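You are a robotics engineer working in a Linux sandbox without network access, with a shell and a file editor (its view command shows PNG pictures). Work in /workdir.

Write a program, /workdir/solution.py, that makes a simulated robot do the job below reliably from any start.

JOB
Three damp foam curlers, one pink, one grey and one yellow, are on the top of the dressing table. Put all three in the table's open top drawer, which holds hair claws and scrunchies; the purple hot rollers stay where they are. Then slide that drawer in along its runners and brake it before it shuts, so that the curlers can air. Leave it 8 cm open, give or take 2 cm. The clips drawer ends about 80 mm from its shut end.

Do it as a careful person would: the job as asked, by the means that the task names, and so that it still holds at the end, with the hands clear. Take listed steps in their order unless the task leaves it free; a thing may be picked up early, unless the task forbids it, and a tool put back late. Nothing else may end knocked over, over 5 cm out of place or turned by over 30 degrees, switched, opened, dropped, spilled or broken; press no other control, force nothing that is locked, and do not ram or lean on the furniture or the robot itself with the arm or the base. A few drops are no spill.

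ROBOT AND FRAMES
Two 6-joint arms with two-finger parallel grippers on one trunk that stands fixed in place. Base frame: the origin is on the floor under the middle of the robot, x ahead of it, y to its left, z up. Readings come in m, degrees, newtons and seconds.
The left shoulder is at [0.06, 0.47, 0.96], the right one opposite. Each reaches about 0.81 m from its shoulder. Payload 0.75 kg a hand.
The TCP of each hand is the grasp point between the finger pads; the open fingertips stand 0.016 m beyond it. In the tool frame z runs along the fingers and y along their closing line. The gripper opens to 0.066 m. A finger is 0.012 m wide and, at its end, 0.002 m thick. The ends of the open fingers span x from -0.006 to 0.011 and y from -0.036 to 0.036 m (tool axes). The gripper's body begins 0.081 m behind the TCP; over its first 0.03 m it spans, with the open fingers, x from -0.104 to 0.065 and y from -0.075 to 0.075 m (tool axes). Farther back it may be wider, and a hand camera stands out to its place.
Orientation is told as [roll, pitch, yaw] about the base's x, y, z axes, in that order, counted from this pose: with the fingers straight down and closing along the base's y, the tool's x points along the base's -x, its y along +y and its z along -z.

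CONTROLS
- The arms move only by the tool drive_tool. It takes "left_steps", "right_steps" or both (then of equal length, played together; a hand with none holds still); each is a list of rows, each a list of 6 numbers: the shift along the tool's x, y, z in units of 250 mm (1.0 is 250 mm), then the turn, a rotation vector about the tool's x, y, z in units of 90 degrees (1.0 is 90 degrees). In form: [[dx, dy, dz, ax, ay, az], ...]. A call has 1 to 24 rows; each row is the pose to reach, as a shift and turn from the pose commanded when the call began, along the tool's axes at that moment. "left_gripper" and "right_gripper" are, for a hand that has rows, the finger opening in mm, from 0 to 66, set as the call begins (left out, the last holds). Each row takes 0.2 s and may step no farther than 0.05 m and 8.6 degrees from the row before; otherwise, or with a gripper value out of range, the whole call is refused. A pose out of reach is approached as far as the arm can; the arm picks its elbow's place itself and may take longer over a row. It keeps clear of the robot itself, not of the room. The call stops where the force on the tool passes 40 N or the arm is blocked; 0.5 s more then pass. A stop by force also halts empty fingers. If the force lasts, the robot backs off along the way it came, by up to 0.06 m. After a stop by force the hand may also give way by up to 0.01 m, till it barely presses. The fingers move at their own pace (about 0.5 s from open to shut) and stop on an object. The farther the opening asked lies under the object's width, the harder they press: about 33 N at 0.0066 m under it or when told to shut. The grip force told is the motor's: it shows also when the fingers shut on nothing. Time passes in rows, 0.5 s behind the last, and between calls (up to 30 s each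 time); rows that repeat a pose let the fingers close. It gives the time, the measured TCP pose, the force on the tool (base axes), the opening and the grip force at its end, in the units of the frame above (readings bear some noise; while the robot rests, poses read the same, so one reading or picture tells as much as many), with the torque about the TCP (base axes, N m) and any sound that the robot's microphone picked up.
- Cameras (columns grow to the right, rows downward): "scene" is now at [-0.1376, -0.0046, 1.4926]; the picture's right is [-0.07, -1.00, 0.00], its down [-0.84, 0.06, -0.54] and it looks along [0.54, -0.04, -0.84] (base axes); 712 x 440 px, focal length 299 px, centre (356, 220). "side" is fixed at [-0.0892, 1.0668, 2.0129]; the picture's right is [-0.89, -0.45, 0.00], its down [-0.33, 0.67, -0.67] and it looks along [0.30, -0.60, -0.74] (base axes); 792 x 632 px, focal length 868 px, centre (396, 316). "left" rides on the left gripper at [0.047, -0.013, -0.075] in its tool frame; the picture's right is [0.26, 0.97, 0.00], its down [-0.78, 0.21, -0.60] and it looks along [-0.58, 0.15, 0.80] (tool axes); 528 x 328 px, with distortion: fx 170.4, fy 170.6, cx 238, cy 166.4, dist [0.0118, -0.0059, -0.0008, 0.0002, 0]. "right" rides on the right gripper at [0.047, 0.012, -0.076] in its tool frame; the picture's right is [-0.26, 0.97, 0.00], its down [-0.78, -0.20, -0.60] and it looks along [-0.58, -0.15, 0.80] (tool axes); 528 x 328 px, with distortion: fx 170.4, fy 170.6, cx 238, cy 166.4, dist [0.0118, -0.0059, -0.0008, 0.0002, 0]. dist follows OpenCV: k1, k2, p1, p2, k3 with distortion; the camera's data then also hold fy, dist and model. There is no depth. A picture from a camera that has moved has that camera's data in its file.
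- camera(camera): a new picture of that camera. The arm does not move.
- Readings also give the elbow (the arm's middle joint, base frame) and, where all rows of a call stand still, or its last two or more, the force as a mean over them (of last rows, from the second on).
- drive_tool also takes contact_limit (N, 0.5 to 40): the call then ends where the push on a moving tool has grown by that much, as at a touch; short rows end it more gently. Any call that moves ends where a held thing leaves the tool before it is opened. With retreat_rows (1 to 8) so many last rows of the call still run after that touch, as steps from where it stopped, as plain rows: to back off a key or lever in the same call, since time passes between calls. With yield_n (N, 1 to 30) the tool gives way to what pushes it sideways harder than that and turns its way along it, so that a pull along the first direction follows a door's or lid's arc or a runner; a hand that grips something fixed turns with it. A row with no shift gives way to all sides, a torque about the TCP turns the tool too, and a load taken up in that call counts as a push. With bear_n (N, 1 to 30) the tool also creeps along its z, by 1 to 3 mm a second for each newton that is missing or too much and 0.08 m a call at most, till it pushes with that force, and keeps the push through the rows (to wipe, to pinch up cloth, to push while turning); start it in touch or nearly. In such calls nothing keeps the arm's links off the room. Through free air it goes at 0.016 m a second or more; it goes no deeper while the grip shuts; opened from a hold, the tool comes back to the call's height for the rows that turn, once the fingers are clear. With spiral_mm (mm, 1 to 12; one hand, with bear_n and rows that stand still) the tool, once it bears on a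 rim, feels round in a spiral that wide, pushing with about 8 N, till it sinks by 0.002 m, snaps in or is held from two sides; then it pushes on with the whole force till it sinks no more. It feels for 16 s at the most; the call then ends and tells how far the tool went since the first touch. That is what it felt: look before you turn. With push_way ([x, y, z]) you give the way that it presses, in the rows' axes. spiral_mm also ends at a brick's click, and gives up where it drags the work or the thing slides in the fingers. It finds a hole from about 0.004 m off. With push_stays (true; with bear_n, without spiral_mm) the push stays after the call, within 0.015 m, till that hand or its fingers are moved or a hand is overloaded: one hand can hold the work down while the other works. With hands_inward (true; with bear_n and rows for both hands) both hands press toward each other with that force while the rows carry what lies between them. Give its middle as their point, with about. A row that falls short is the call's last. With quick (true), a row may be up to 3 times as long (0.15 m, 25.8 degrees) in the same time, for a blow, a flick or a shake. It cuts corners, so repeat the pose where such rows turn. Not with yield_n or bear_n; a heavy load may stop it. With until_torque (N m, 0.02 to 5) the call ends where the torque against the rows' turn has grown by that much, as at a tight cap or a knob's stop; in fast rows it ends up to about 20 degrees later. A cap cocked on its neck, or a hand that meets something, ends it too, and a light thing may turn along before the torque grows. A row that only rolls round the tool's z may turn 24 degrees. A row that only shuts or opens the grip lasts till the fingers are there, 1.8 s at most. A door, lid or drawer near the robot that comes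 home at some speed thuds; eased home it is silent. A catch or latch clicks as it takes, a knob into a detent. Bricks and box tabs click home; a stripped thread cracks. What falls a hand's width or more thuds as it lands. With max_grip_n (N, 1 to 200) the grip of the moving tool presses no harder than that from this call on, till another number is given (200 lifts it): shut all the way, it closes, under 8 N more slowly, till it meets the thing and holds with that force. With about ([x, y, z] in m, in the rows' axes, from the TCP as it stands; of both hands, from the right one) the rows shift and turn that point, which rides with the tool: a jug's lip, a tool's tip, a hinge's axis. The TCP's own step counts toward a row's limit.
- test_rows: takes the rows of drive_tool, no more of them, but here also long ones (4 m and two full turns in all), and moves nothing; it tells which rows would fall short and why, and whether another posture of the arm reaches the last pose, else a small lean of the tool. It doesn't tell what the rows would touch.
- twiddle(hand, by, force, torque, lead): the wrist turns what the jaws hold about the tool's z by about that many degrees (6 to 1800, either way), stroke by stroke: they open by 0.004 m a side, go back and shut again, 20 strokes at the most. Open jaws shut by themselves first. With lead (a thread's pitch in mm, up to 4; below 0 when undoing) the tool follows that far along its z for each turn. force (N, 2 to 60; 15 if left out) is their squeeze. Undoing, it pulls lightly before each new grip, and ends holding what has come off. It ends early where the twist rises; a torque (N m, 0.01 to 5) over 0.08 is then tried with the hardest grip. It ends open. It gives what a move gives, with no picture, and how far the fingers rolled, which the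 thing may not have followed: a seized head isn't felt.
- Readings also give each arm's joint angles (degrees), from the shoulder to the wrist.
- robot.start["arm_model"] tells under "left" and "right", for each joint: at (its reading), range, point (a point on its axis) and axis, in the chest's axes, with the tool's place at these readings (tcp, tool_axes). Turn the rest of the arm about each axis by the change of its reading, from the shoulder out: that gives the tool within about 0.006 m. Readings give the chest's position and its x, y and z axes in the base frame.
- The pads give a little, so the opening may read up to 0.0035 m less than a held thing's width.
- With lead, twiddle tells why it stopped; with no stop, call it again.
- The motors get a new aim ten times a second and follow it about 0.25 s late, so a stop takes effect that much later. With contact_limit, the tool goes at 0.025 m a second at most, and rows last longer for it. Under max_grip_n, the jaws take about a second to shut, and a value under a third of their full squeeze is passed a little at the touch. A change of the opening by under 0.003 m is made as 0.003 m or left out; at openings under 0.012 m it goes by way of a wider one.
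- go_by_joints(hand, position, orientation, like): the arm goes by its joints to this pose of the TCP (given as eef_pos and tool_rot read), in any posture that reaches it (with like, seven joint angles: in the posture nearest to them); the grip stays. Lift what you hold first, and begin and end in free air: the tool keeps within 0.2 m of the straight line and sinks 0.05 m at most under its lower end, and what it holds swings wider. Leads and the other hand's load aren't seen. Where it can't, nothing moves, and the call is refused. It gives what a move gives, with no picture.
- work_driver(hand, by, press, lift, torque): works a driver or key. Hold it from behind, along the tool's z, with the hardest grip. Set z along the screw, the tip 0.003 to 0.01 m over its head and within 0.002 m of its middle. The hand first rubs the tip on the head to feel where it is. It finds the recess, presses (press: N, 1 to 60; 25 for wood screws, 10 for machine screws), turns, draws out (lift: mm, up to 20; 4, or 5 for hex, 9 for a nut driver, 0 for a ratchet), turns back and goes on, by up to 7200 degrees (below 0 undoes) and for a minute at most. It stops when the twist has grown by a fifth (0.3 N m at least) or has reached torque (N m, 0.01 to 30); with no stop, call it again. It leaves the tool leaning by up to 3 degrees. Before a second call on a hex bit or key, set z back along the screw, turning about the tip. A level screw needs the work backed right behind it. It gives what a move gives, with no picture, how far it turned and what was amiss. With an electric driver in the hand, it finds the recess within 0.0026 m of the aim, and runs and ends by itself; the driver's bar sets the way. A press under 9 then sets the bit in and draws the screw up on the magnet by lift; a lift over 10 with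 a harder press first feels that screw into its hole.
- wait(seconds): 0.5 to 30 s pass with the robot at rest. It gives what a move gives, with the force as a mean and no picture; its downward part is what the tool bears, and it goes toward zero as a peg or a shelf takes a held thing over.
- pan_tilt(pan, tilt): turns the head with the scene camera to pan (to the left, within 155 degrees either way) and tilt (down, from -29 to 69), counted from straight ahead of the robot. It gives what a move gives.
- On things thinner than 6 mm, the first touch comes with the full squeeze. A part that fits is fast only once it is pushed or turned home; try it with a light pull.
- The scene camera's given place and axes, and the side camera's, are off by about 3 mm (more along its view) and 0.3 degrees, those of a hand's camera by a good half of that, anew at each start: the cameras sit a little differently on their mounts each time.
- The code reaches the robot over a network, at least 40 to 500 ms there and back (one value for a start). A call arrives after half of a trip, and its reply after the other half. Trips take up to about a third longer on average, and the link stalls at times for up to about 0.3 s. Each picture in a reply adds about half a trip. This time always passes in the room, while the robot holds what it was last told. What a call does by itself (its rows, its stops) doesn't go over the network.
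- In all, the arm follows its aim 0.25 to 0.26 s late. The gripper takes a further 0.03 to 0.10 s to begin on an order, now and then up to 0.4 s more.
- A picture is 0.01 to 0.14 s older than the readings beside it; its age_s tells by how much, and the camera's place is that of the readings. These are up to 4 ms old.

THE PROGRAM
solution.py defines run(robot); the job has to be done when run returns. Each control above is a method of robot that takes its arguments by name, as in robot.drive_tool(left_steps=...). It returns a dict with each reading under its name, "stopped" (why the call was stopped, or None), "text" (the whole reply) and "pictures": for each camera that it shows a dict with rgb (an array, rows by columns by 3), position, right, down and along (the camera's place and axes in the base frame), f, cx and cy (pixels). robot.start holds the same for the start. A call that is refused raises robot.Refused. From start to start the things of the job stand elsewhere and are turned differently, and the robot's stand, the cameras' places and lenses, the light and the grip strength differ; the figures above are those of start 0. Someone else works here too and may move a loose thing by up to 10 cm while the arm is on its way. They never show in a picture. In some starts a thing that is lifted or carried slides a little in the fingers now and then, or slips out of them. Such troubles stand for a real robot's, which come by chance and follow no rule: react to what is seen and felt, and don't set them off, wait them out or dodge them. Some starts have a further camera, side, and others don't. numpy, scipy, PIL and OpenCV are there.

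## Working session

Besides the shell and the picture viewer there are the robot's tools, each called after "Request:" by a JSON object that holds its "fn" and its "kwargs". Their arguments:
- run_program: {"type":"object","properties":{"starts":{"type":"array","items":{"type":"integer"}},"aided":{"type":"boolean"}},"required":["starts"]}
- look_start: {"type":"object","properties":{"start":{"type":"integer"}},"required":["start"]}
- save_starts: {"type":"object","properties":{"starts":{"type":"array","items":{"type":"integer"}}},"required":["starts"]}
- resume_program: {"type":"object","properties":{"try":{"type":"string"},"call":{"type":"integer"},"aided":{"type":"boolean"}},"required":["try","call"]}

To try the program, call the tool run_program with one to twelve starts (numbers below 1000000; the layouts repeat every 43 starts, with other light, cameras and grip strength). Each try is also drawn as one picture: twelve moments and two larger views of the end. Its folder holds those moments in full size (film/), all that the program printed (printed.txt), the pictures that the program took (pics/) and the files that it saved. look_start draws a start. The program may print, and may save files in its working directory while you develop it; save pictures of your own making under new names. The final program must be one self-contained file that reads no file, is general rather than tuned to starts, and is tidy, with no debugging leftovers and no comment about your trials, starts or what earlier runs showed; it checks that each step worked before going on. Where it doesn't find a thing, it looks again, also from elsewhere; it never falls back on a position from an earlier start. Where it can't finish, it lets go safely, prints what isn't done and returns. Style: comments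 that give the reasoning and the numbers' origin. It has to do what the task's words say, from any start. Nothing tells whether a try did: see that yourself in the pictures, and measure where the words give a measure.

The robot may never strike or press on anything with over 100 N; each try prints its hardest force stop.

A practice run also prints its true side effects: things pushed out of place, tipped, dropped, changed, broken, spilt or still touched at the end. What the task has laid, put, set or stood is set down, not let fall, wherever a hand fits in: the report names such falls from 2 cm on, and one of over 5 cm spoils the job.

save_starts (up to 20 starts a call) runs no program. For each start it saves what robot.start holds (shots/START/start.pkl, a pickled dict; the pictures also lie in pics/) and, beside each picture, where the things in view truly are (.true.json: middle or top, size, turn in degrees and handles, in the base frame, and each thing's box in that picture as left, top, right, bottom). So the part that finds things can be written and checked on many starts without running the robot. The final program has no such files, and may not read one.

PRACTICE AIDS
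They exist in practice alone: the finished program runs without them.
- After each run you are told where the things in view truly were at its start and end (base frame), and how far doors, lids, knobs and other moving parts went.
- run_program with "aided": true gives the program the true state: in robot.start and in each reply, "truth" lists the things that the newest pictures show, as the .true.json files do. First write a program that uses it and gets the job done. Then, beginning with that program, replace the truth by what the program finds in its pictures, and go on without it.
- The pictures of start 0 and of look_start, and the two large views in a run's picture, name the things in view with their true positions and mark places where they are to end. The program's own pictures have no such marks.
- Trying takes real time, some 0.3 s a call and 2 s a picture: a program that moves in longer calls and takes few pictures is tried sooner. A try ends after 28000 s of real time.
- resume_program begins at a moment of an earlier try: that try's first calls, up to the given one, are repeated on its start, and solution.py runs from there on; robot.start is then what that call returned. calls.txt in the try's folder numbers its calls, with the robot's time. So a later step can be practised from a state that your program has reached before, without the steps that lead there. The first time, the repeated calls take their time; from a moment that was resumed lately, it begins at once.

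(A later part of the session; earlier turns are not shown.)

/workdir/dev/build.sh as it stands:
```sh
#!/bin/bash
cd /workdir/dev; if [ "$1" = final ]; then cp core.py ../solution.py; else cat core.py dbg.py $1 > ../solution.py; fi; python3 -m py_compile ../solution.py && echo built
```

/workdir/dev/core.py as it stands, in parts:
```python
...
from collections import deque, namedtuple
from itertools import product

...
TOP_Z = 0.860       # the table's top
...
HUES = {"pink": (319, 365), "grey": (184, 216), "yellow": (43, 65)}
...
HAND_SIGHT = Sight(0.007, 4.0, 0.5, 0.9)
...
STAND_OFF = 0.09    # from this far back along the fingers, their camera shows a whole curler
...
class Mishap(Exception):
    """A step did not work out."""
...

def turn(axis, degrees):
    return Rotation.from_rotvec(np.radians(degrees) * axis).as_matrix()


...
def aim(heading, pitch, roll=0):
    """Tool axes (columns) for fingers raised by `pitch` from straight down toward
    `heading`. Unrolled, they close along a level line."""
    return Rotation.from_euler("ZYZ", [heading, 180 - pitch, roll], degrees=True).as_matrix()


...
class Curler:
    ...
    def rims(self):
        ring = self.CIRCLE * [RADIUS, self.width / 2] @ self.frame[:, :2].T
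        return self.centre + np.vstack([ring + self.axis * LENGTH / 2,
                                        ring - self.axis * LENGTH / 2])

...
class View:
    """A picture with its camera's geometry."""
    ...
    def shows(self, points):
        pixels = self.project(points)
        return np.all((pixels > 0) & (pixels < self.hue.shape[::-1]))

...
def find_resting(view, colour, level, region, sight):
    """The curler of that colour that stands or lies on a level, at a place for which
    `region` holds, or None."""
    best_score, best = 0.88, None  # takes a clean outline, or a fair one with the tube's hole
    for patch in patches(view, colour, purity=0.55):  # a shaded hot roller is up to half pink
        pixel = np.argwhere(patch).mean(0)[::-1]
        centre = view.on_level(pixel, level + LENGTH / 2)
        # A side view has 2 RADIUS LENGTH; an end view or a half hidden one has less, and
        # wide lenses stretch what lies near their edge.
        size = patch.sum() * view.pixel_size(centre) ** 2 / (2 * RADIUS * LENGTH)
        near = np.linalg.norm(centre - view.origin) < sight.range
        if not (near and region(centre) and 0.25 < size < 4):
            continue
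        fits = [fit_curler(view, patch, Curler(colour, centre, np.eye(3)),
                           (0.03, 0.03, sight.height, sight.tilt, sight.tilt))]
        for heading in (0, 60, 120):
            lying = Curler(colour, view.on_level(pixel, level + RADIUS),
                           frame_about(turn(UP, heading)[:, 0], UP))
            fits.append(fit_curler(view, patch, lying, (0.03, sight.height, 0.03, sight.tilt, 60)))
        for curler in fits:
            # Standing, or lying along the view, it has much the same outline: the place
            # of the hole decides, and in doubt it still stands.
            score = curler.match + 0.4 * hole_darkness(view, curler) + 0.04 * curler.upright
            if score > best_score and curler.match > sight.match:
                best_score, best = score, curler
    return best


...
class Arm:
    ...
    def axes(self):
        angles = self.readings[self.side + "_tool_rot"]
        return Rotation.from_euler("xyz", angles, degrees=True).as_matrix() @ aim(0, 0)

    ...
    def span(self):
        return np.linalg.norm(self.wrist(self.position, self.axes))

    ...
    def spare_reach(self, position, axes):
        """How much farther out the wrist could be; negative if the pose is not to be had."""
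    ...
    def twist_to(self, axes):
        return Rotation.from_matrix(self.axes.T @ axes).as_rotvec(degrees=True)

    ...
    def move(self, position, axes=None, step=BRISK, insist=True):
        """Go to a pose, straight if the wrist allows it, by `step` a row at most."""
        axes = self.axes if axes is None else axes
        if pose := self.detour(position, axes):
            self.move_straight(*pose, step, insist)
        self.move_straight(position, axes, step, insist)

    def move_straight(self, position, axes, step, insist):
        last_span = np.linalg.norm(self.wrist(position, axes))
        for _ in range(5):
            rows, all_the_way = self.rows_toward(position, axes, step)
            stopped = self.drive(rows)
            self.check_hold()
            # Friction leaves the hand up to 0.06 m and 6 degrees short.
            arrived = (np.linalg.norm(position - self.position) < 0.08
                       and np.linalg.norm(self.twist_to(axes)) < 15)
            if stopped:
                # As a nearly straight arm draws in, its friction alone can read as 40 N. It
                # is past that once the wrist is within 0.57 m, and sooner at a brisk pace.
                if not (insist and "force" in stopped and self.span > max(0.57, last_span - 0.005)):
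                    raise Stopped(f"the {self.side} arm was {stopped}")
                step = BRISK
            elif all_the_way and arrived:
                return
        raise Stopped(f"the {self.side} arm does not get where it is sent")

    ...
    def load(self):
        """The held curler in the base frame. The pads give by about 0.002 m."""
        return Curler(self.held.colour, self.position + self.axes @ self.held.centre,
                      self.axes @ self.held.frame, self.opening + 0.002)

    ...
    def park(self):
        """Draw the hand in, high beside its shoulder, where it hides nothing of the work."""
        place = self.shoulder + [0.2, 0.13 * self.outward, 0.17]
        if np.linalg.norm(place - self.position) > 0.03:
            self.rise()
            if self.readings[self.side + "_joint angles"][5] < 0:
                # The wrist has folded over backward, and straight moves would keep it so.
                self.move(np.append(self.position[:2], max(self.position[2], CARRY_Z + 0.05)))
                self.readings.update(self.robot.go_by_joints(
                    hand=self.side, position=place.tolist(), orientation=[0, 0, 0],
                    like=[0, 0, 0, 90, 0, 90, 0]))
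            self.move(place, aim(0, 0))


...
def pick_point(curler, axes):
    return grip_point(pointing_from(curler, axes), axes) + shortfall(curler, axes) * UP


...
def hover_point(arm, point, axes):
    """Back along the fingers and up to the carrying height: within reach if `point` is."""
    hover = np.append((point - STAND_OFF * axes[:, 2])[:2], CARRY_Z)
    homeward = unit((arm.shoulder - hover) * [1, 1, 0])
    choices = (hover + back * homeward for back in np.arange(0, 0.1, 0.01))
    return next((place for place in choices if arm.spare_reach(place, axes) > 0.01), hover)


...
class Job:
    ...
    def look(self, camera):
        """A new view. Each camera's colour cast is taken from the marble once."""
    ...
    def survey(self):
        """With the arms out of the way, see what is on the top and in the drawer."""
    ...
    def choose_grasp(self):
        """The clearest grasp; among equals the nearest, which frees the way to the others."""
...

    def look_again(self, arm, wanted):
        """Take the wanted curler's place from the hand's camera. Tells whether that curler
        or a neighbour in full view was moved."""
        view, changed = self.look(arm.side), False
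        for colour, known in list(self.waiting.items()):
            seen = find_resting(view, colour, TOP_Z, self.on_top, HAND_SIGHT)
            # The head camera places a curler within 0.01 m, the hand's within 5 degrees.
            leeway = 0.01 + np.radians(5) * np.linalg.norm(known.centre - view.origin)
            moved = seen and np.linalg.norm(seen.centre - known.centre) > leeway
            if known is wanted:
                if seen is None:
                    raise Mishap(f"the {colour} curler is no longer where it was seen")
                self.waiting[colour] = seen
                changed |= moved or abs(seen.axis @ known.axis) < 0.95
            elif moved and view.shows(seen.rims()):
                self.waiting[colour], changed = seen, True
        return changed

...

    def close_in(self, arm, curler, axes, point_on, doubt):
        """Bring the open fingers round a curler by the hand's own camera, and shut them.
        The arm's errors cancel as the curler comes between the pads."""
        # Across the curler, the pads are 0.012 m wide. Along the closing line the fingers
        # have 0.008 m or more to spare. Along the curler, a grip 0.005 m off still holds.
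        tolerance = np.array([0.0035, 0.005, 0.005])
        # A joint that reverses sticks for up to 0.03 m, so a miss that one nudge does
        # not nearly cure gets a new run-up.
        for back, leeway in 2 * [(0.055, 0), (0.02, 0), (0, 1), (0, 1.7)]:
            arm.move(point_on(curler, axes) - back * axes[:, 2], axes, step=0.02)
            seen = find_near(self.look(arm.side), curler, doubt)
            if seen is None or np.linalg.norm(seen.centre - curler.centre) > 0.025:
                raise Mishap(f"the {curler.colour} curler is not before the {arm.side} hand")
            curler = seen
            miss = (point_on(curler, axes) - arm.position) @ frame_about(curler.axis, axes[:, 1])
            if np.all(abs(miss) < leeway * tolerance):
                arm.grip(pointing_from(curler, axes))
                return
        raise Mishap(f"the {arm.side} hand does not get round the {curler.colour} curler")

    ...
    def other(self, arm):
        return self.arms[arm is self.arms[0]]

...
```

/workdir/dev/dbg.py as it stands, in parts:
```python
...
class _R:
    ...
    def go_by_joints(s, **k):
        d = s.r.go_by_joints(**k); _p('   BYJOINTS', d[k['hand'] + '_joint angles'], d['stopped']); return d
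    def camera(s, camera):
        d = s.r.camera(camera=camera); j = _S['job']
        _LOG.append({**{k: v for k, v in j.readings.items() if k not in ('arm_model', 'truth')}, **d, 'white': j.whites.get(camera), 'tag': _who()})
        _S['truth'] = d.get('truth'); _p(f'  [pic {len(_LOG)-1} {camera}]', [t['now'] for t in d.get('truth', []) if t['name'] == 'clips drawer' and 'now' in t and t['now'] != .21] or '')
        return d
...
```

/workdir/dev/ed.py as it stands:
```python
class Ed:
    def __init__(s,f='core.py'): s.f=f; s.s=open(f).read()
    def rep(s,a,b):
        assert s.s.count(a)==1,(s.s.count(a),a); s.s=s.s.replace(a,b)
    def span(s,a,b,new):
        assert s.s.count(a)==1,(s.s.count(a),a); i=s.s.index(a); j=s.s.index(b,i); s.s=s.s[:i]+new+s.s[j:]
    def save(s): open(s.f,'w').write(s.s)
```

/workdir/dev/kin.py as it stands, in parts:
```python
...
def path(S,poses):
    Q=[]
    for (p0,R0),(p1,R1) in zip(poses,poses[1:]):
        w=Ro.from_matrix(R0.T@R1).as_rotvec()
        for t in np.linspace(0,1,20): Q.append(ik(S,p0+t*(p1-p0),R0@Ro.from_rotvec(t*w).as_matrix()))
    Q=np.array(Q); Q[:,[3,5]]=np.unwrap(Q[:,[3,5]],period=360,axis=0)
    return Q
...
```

View /workdir/dev/v/a.png

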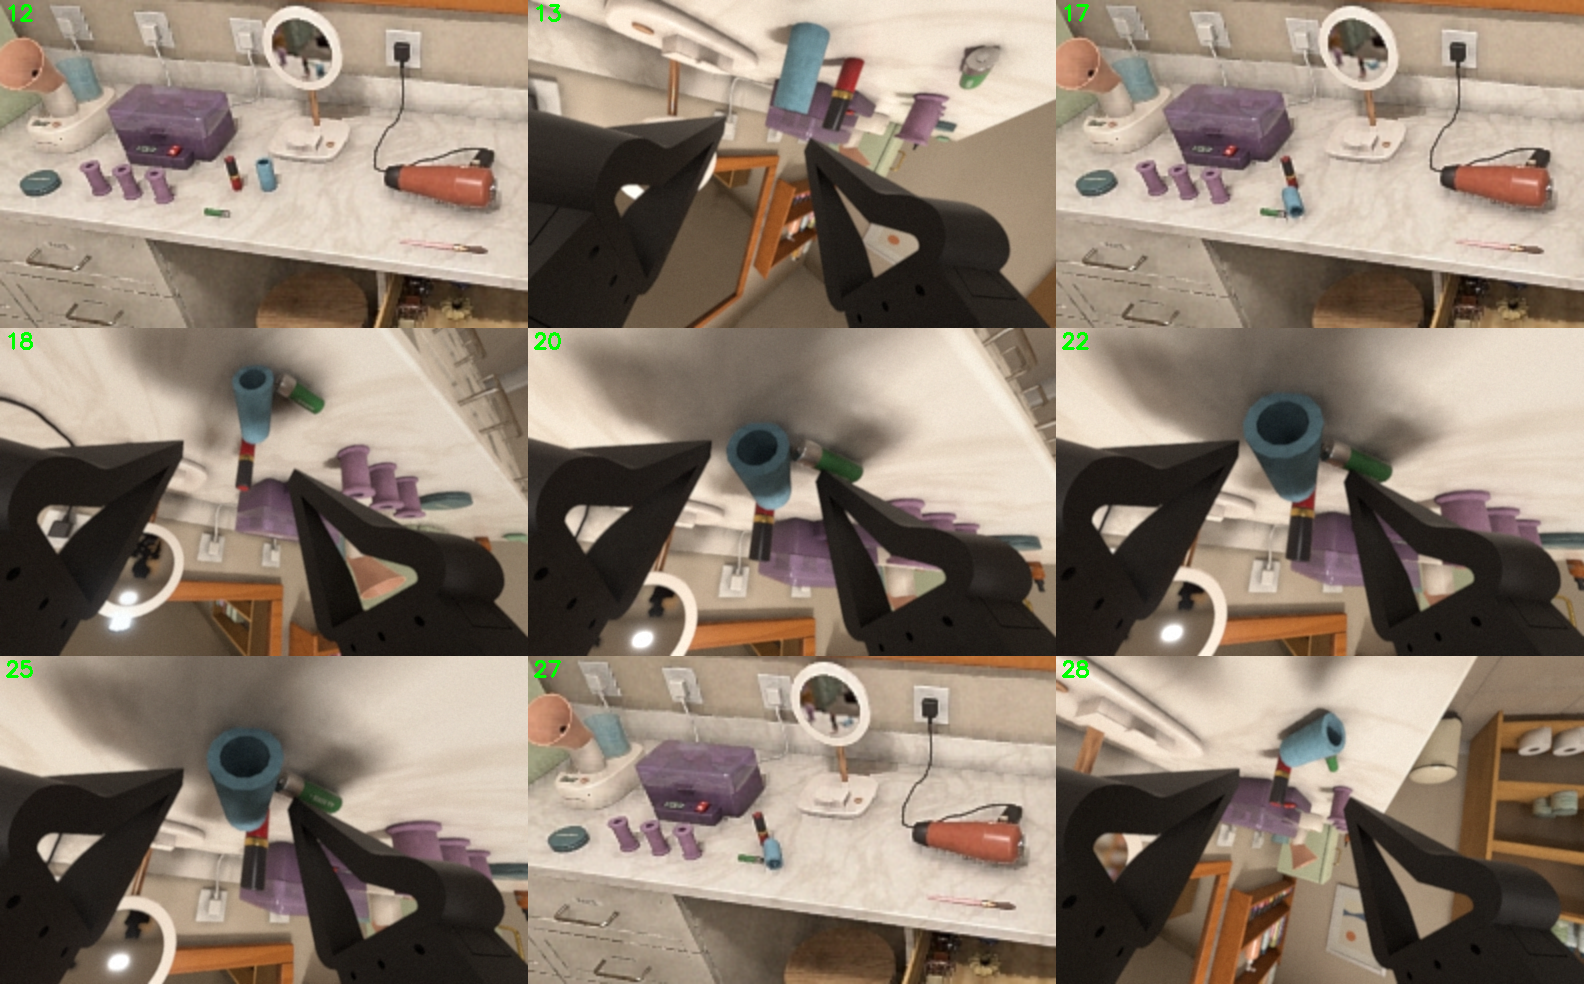

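```bash
cd /workdir/dev && python3 - <<'EOF'
from ed import Ed
e=Ed()
e.span('''    def look_again(self, arm, wanted):''','''    def close_in(self, arm, curler, axes, point_on, doubt):''','''    def look_again(self, arm, wanted, slack):
        """Take the wanted curler's place from the hand's camera. Tells whether that curler or
        a neighbour in full view is off by `slack` more than that camera's 5 degrees explain."""
        view, changed = self.look(arm.side), False
        for colour, known in list(self.waiting.items()):
            leeway = slack + np.radians(5) * np.linalg.norm(known.centre - view.origin)
            in_place = partial(within, leeway, known.centre)
            # Where a curler is expected, a poorer outline will do than elsewhere.
            seen = (find_resting(view, colour, TOP_Z, self.on_top, HAND_SIGHT) or
                    find_resting(view, colour, TOP_Z, in_place, HAND_SIGHT._replace(match=0.75)))
            moved = seen and not in_place(seen.centre)
            if known is wanted:
                if seen is None:
                    raise Mishap(f"the {colour} curler is no longer where it was seen")
                self.waiting[colour] = seen
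                changed |= moved or abs(seen.axis @ known.axis) < 0.95
            elif moved and view.shows(seen.rims()):
                self.waiting[colour], changed = seen, True
        return changed

    def approach(self):
        """Hover before a curler. Plan anew if the hand's camera shows that any was moved.

        The first new plan rests on a new survey, which has the curlers and the things
        round them in one picture. After that the hand's camera has the last word."""
        for first in (True, False, False, False):
            grasp = self.choose_grasp()
            arm = grasp.arm
            self.other(arm).park()
            point = pick_point(grasp.curler, grasp.axes)
            hover = hover_point(arm, point, grasp.axes)
            arm.move(hover, grasp.axes)
            arm.move(point - STAND_OFF * grasp.axes[:, 2], grasp.axes)
            # The head camera places a curler within 0.01 m, and at the worst 0.025 m.
            changed = self.look_again(arm, grasp.curler, 0.01 if first else 0.025)
            curler = self.waiting[grasp.curler.colour]
            if not changed and arm.spare_reach(pick_point(curler, grasp.axes), grasp.axes) >= 0:
                return grasp._replace(curler=curler)
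            arm.move(hover, grasp.axes)
            if first:
                self.survey()
        raise Mishap("the curlers do not stay put")

''')
e.rep('''def turn(axis, degrees):''','''def within(distance, point, other):
    return np.linalg.norm(point - other) < distance


def turn(axis, degrees):''')
e.rep("from itertools import product","from functools import partial\nfrom itertools import product")
e.rep('''        near = np.linalg.norm(centre - view.origin) < sight.range
        if not (near and region(centre) and 0.25 < size < 4):''','''        if not (within(sight.range, centre, view.origin) and region(centre) and 0.25 < size < 4):''')
e.rep('''            arrived = (np.linalg.norm(position - self.position) < 0.08
                       and np.linalg.norm(self.twist_to(axes)) < 15)
''','''            arrived = within(0.08, position, self.position) and within(15, self.twist_to(axes), 0)
''')
e.rep("if np.linalg.norm(place - self.position) > 0.03:","if not within(0.03, place, self.position):")
e.rep("if seen is None or np.linalg.norm(seen.centre - curler.centre) > 0.025:","if seen is None or not within(0.025, seen.centre, curler.centre):")
e.save()
EOF
python3 - <<'EOF'
# would the loose second look accept anything that the strict one doesn't, in the logged approach pictures? (decoy check: region = whole top)
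import sys; sys.path.insert(0,'/workdir/dev')
import glob,pickle,cv2,numpy as np
from core import *
n=0
for f in sorted(glob.glob('/workdir/runs/01[56]*/log.pkl')):
    L=pickle.load(open(f,'rb'))
    for i,d in enumerate(L):
        if not d['tag'].startswith('look_again'): continue
        cam,p=list(d['pictures'].items())[0]; p=dict(p,rgb=cv2.imdecode(p['rgb'],1))
        w=next((x['white'] for x in L if cam in x['pictures'] and x['white'] is not None),None)
        v=View(p,w); T=[np.array(t['centre']) for t in d['truth'] if t['name']=='foam curler']
        for c in HUES:
            o=find_resting(v,c,TOP_Z,lambda p:True,HAND_SIGHT._replace(match=.75)); n+=1
            if o:
                e=min([np.linalg.norm(o.centre-t) for t in T],default=9)
                if o.match<.92 or e>.035: print(f.split('/')[3],i,c,round(o.match,2),'err',round(e,3),'dist',round(np.linalg.norm(o.centre-v.origin),2))
print(n)
EOF
```

```text
0
```

```bash
cd /workdir/dev && cat > h8.py <<'EOF'
import sys; sys.path.insert(0,'/workdir/dev')
import glob,pickle,cv2,numpy as np
from core import *
n=0
for f in sorted(glob.glob('/workdir/runs/01[56]*/log.pkl')):
    L=pickle.load(open(f,'rb'))
    for i,d in enumerate(L):
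        if not ('look_again' in d['tag'] or 'approach' in d['tag']): continue
        cam,p=list(d['pictures'].items())[0]; p=dict(p,rgb=cv2.imdecode(p['rgb'],1))
        w=next((x['white'] for x in L if cam in x['pictures'] and x['white'] is not None),None)
        v=View(p,w); T=[np.array(t['centre']) for t in d['truth'] if t['name']=='foam curler']
        for c in HUES:
            o=find_resting(v,c,TOP_Z,lambda p:True,HAND_SIGHT._replace(match=.75)); n+=1
            if o:
                e=min([np.linalg.norm(o.centre-t) for t in T],default=9)
                if o.match<.92 or e>.035: print(f.split('/')[3],i,c,round(o.match,2),'err',round(e,3),'dist',round(np.linalg.norm(o.centre-v.origin),2))
print(n)
EOF
time python3 h8.py
```

```text
015_start48 24 grey 0.97 err 9 dist 0.18
015_start48 27 grey 0.97 err 9 dist 0.19
015_start49 16 grey 0.86 err 0.008 dist 0.23
015_start49 27 grey 0.98 err 9 dist 0.19
015_start51 24 grey 0.98 err 9 dist 0.18
015_start54 13 pink 0.98 err 9 dist 0.19
015_start54 13 grey 0.96 err 9 dist 0.25
015_start54 24 grey 0.96 err 9 dist 0.18
015_start56 24 pink 0.98 err 9 dist 0.16
015_start59 19 yellow 0.97 err 9 dist 0.18
015_start60 24 pink 0.97 err 9 dist 0.19
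015_start61 13 grey 0.97 err 9 dist 0.19
015_start61 13 yellow 0.96 err 9 dist 0.23
015_start61 25 yellow 0.97 err 9 dist 0.18
015_start61 28 yellow 0.96 err 9 dist 0.18
015_start68 13 grey 0.96 err 9 dist 0.18
015_start68 13 yellow 0.98 err 9 dist 0.16
015_start68 14 grey 0.96 err 9 dist 0.23
015_start68 14 yellow 0.98 err 9 dist 0.2
015_start68 15 grey 0.96 err 9 dist 0.19
015_start68 15 yellow 0.99 err 9 dist 0.16
015_start68 18 grey 0.97 err 9 dist 0.18
015_start75 2 grey 0.85 err 0.022 dist 0.26
016_start45 20 grey 0.98 err 9 dist 0.17
016_start63 19 pink 0.98 err 9 dist 0.18
016_start69 24 yellow 0.97 err 9 dist 0.18
016_start69 38 yellow 0.97 err 9 dist 0.18
016_start71 2 pink 0.9 err 0.005 dist 0.21
016_start71 7 pink 0.92 err 0.006 dist 0.21
016_start72 13 pink 0.97 err 9 dist 0.18
016_start72 24 grey 0.98 err 9 dist 0.17
016_start77 13 pink 0.98 err 9 dist 0.18
016_start77 13 grey 0.98 err 9 dist 0.28
016_start77 23 grey 0.98 err 9 dist 0.18
016_start77 47 yellow 0.88 err 9 dist 0.26
264
real	0m51.326s
user	0m50.747s
sys	0m0.375s
```

```bash
cd /workdir/dev && ./build.sh && python3 fake.py | tail; grep -n " q \[" ../runs/017_start4/trace.txt | sed -n 14,26p | cut -c1-150
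```

```text
built
56:43.0 l pick<_pk at [  48  439 1027] err [-5.8 -2.3 -5.4] 1deg F [12 -8  0] op 0.0203 q [ 36  15  80 -21  60  45] 
57:44.8 l _pk<stow_curlers at [ 79 435 986] err [-26.1  -4.4 -25.5] 10deg F [ 2 -3  0] op 0.0203 q [ 30  11 108 -74   7  82] 
58:47.2 l _pk<stow_curlers at [ 89 432 927] err [-17.   -1.5  -9.7] 4deg F [ 0 -6  5] op 0.0203 q [  28   20  113 -175   17  172] 
61:49.8 l _pk<stow_curlers at [ 91 438 977] err [41.9  4.3 15.9] 5deg F [-2 -5 -8] op 0.0661 q [  27   13  109 -174    5  170] 
62:53.9 l park<survey at [-174  848 1117] err [14.1 -2.9 12.4] 6deg F [-6 -6 -9] op 0.0661 q [ -38  -22  101 -175 -103  144] 
74:59.0 l approach<pick at [   7  608 1058] err [ 157.8   86.1 -157.9] 18deg F [-11   3  -5] op 0.0661 q [  10   -4   97 -174  -67  173] 
75:60.2 l approach<pick at [  34  580 1043] err [ 113.1   76.2 -157.1] 14deg F [-14   5  -5] op 0.0661 q [  13    1   94 -174  -62  173] 
80:62.1 l close_in<pick at [  54  556 1031] err [ 108.9   80.8 -175.2] 12deg F [-14   5  -3] op 0.0661 q [  15    5   92 -174  -58  173] 
83:63.8 l close_in<pick at [  77  529 1014] err [  87.1   67.2 -168.9] 10deg F [-14   6  -3] op 0.0661 q [  17   11   88 -174  -54  173] 
86:65.4 l close_in<pick at [103 504 995] err [  69.2   58.  -152.4] 8deg F [-15   7  -2] op 0.0661 q [  18   17   84 -174  -51  173] 
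89:66.8 l close_in<pick at [119 486 980] err [  57.6   49.7 -127.2] 6deg F [-16   6  -2] op 0.0661 q [  19   21   80 -174  -49  173] 
92:68.0 l close_in<pick at [127 475 976] err [ 49.9  44.8 -62.9] 5deg F [-16   7  -2] op 0.0661 q [  20   23   78 -174  -48  173] 
95:69.2 l close_in<pick at [138 462 967] err [ 42.2  37.9 -83.7] 5deg F [-16   8  -2] op 0.0661 q [  21   26   75 -174  -47  173] 
```

```bash
cd /workdir/dev && python3 - <<'EOF'
from ed import Ed
e=Ed()
e.span('''            if self.readings[self.side + "_joint angles"][5] < 0:''','''

# ------------------------------------------------------------------ planning''','''            self.move(place, aim(0, 0))
        if self.readings[self.side + "_joint angles"][5] < 0:
            # The wrist has folded over backward, and straight moves would keep it so.
            self.readings.update(self.robot.go_by_joints(
                hand=self.side, position=place.tolist(), orientation=[0, 0, 0],
                like=[0, 0, 0, 90, 0, 90, 0]))
''')
e.save()
EOF
./build.sh
```

```text
built
```

Request:
{"fn": "resume_program", "kwargs": {"try": "017_start4", "call": 31, "aided": true}}

```text
start 4: the program ran to its end; ended at 386 s after 195 calls; force stops 0; side effects: none; picture: runs/019_start4/film.png
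truly, at the start (base frame, m): foam curler middle [0.691, 0.125, 0.891], turned 147.0 degrees; clips drawer top [0.567, -0.221, 0.665], turned -84.0 degrees; foam curler middle [0.552, 0.212, 0.891], turned 176.0 degrees; foam curler middle [0.586, 0.135, 0.891], turned 106.0 degrees; clips drawer middle [0.498, -0.229, 0.699], slid to 0.21 (shut 0.0, open 0.385); powder compact lid middle [0.483, 0.725, 0.875], turned to -0.0 degrees (shut 0.0, open 125.0); powder compact middle [0.483, 0.725, 0.866], turned -70.0 degrees; hot roller middle [0.507, 0.597, 0.891], turned -84.0 degrees; hot roller middle [0.515, 0.527, 0.891], turned -84.0 degrees; nail polish cap middle [0.595, -0.289, 0.902], turned -84.0 degrees; steamer key middle [0.616, 0.778, 0.922], slid to -0.0 (shut 0.0, open 0.002); makeup brush middle [0.546, -0.114, 0.866], turned -84.0 degrees; hot roller middle [0.522, 0.458, 0.891], turned -84.0 degrees; nail polish bottle middle [0.595, -0.289, 0.879], turned -84.0 degrees; hot roller switch middle [0.633, 0.5, 0.897], turned to -8.0 degrees (shut -8.0, open 8.0); facial steamer middle [0.692, 0.809, 0.973], turned -84.0 degrees
truly, at the end (base frame, m): foam curler middle [0.581, -0.292, 0.696], turned -159.0 degrees; foam curler middle [0.575, -0.241, 0.696], turned 20.0 degrees; foam curler middle [0.572, -0.194, 0.696], turned -112.0 degrees; clips drawer middle [0.631, -0.214, 0.699], slid to 0.0763 (shut 0.0, open 0.385); hot roller middle [0.507, 0.597, 0.891], turned -84.0 degrees; hot roller middle [0.515, 0.527, 0.891], turned -84.0 degrees; powder compact lid middle [0.483, 0.725, 0.875], turned to -0.0 degrees (shut 0.0, open 125.0); powder compact middle [0.483, 0.725, 0.866], turned -70.0 degrees; hot roller middle [0.522, 0.458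, 0.891], turned -84.0 degrees; steamer key middle [0.616, 0.778, 0.922], slid to -0.0 (shut 0.0, open 0.002)
truly, parts that move: clips drawer slides from 0 (shut) to 385 (open) mm: 210 at the start, 76.3 to 210 on the way, 76.3 at the end; powder compact lid turns from 0 (shut) to 125 (open) degrees: -0 at the start, -0 to -0 on the way, -0 at the end; steamer key slides from 0 (shut) to 2 (open) mm: -0 at the start, -0 to -0 on the way, -0 at the end; hot roller switch turns from -8 (shut) to 8 (open) degrees: -8 at the start, -8 to -8 on the way, -8 at the end; hair claw jaw turns from 0 (shut) to 42 (open) degrees: -0 at the start, -0 to -0 on the way, -0 at the end; battery cover turns from 0 (shut) to 100 (open) degrees: -0 at the start, -0 to -0 on the way, -0 at the end; mirror light key slides from 0 (shut) to 2 (open) mm: -0 at the start, -0 to -0 on the way, -0 at the end; makeup mirror head turns from 0 (shut) to 40 (open) degrees: 0 at the start, 0 to 0 on the way, 0 at the end
Done: the curlers are in the drawer, 76 mm open.
```

```bash
cd /workdir && head -30 runs/019_start4/trace.txt | cut -c1-150; grep -c . runs/019_start4/trace.txt; cat dev/sm.py
```

```text
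53.9 l park<locate_table at [ 245  596 1117] err [14.2 -3.1 12.2] 5deg F [ -6  -5 -10] op 0.0661 q [ -38  -23  101 -175 -103  144] 
   BYJOINTS [-33.2, -21.5, 0.0, 99.0, 0.1, 102.9, -33.1] None
  [pic 0 scene] 
     find_table (array([ 510.7, -226.1]), 6.1, 0.2122) 
  [pic 1 scene] 
     find_table (array([ 511.3, -227.7]), 6.2, 0.2122) 
     find_resting pink [227.4 329.8 890.9] tilt 0 m 0.97 vs true [10.9 -0.4 -0.1] tilt 0 
     find_resting grey [192.5 393.4 891. ] tilt 0 m 0.94 vs true [9.3 0.1 0. ] tilt 0 
     find_resting yellow [ 67.5 444.9 876.5] tilt 90 m 0.94 vs true [ 5.5 -1.2  1.5] tilt 90 
     plan_grasp left pink pitch 50 swing -0 open 0.066 score 3.5 
     plan_grasp left grey pitch 35 swing 0 open 0.066 score 29.5 
     plan_grasp left yellow pitch 22 swing 34 open 0.066 score 22.8 
     plan_grasp None 
     plan_grasp None 
     plan_grasp None 
69.7 l approach<pick at [ 148  423 1013] err [6.1 2.8 3.7] 2deg F [-19  10  -5] op 0.0661 q [25 30 61  0 54  0] 
70.8 l approach<pick at [152 418 984] err [-4.9  0.7 -2.5] 1deg F [ 3 -1  6] op 0.0661 q [25 30 67  0 46  0] 
  [pic 2 left] 
     find_resting pink [211.9 332.4 873.2] tilt 4 m 0.96 tool [-12.9 -42.4 146.6] [34.8  5.2] vs true [ -4.8   0.6 -17.8] tilt 0 
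     find_resting grey [182.  398.7 879.6] tilt 5 m 0.96 tool [ 32.4  -1.8 106.3] [39.1  5.3] vs true [ -1.6   4.2 -11.4] tilt 0 
     find_resting yellow 0.86 None 
     find_resting yellow 0.86 None 
72.4 l close_in<pick at [156 411 939] err [-1.1 -1.6  0.4] 0deg F [ 3 -1  6] op 0.0661 q [25 34 69  0 41  0] 
  [pic 3 left] 
     find_near grey [182.9 394.3 880.7] tilt 7 m 0.97 tool [ 8.8 -0.7 66.3] [40.4  6.7] vs true [ -0.3  -0.1 -10.3] tilt 0 
73.8 l close_in<pick at [170 400 904] err [ 8.5 -0.1  3.4] 1deg F [-18  10   0] op 0.0661 q [26 40 64  0 40  0] 
  [pic 4 left] 
     find_near grey [182.6 393.2 882.5] tilt 7 m 0.98 tool [ 0.9  0.3 26. ] [38.4  6.4] vs true [-0.5 -1.2 -8.5] tilt 0 
75.0 l close_in<pick at [186 390 898] err [-2.5  0.7  0.3] 0deg F [-22  11   0] op 0.0661 q [26 45 57  0 42  1] 
  [pic 5 left] 
277
# one-paragraph summary of each trace of a run
import sys,glob,re,numpy as np
for d in sorted(glob.glob(f'/workdir/runs/{int(sys.argv[1]):03d}_*'),key=lambda d:int(d.split('start')[1])):
    try: L=open(d+'/trace.txt').read().split('\n')
    except: continue
    F=lambda l: np.array(re.search(r'F \[(.*?)\]',l)[1].split(),float)
    at=lambda l: re.search(r'at \[(.*?)\]',l)[1].split()
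    push=[int(np.linalg.norm(F(l))) for l in L if 'slide_drawer<do' in l]
    side=[l.split()[1] for l in L if 'slide_drawer<do' in l][:1]
    o=[]
    for i,l in enumerate(L):
        if 'fingers (0,)' in l and 'find_near' in L[i-1]:
            n=0;k=i-1
            while 'close_in' in L[k-2]: n+=1;k-=3
            o.append('%s%d%s'%(l.split()[1].upper(),n,re.sub(r'\s+',' ',re.search(r'tool (\[.*?\])',L[i-1])[1])))
        if 'fingers (0.05,' in l and 'lower' in L[i-1]: o.append('set(%s Fz%d)\n    '%(','.join(at(L[i-1])),F(L[i-1])[2]))
    print(d.split('/')[-1],'maxF',max(int(np.linalg.norm(F(l))) for l in L if ' F [' in l and 'slide_drawer<do' not in l),'push',side,push[2:-1],[l.strip() for l in L if 'SOUND' in l],'\n    ',' '.join(o).strip())
```

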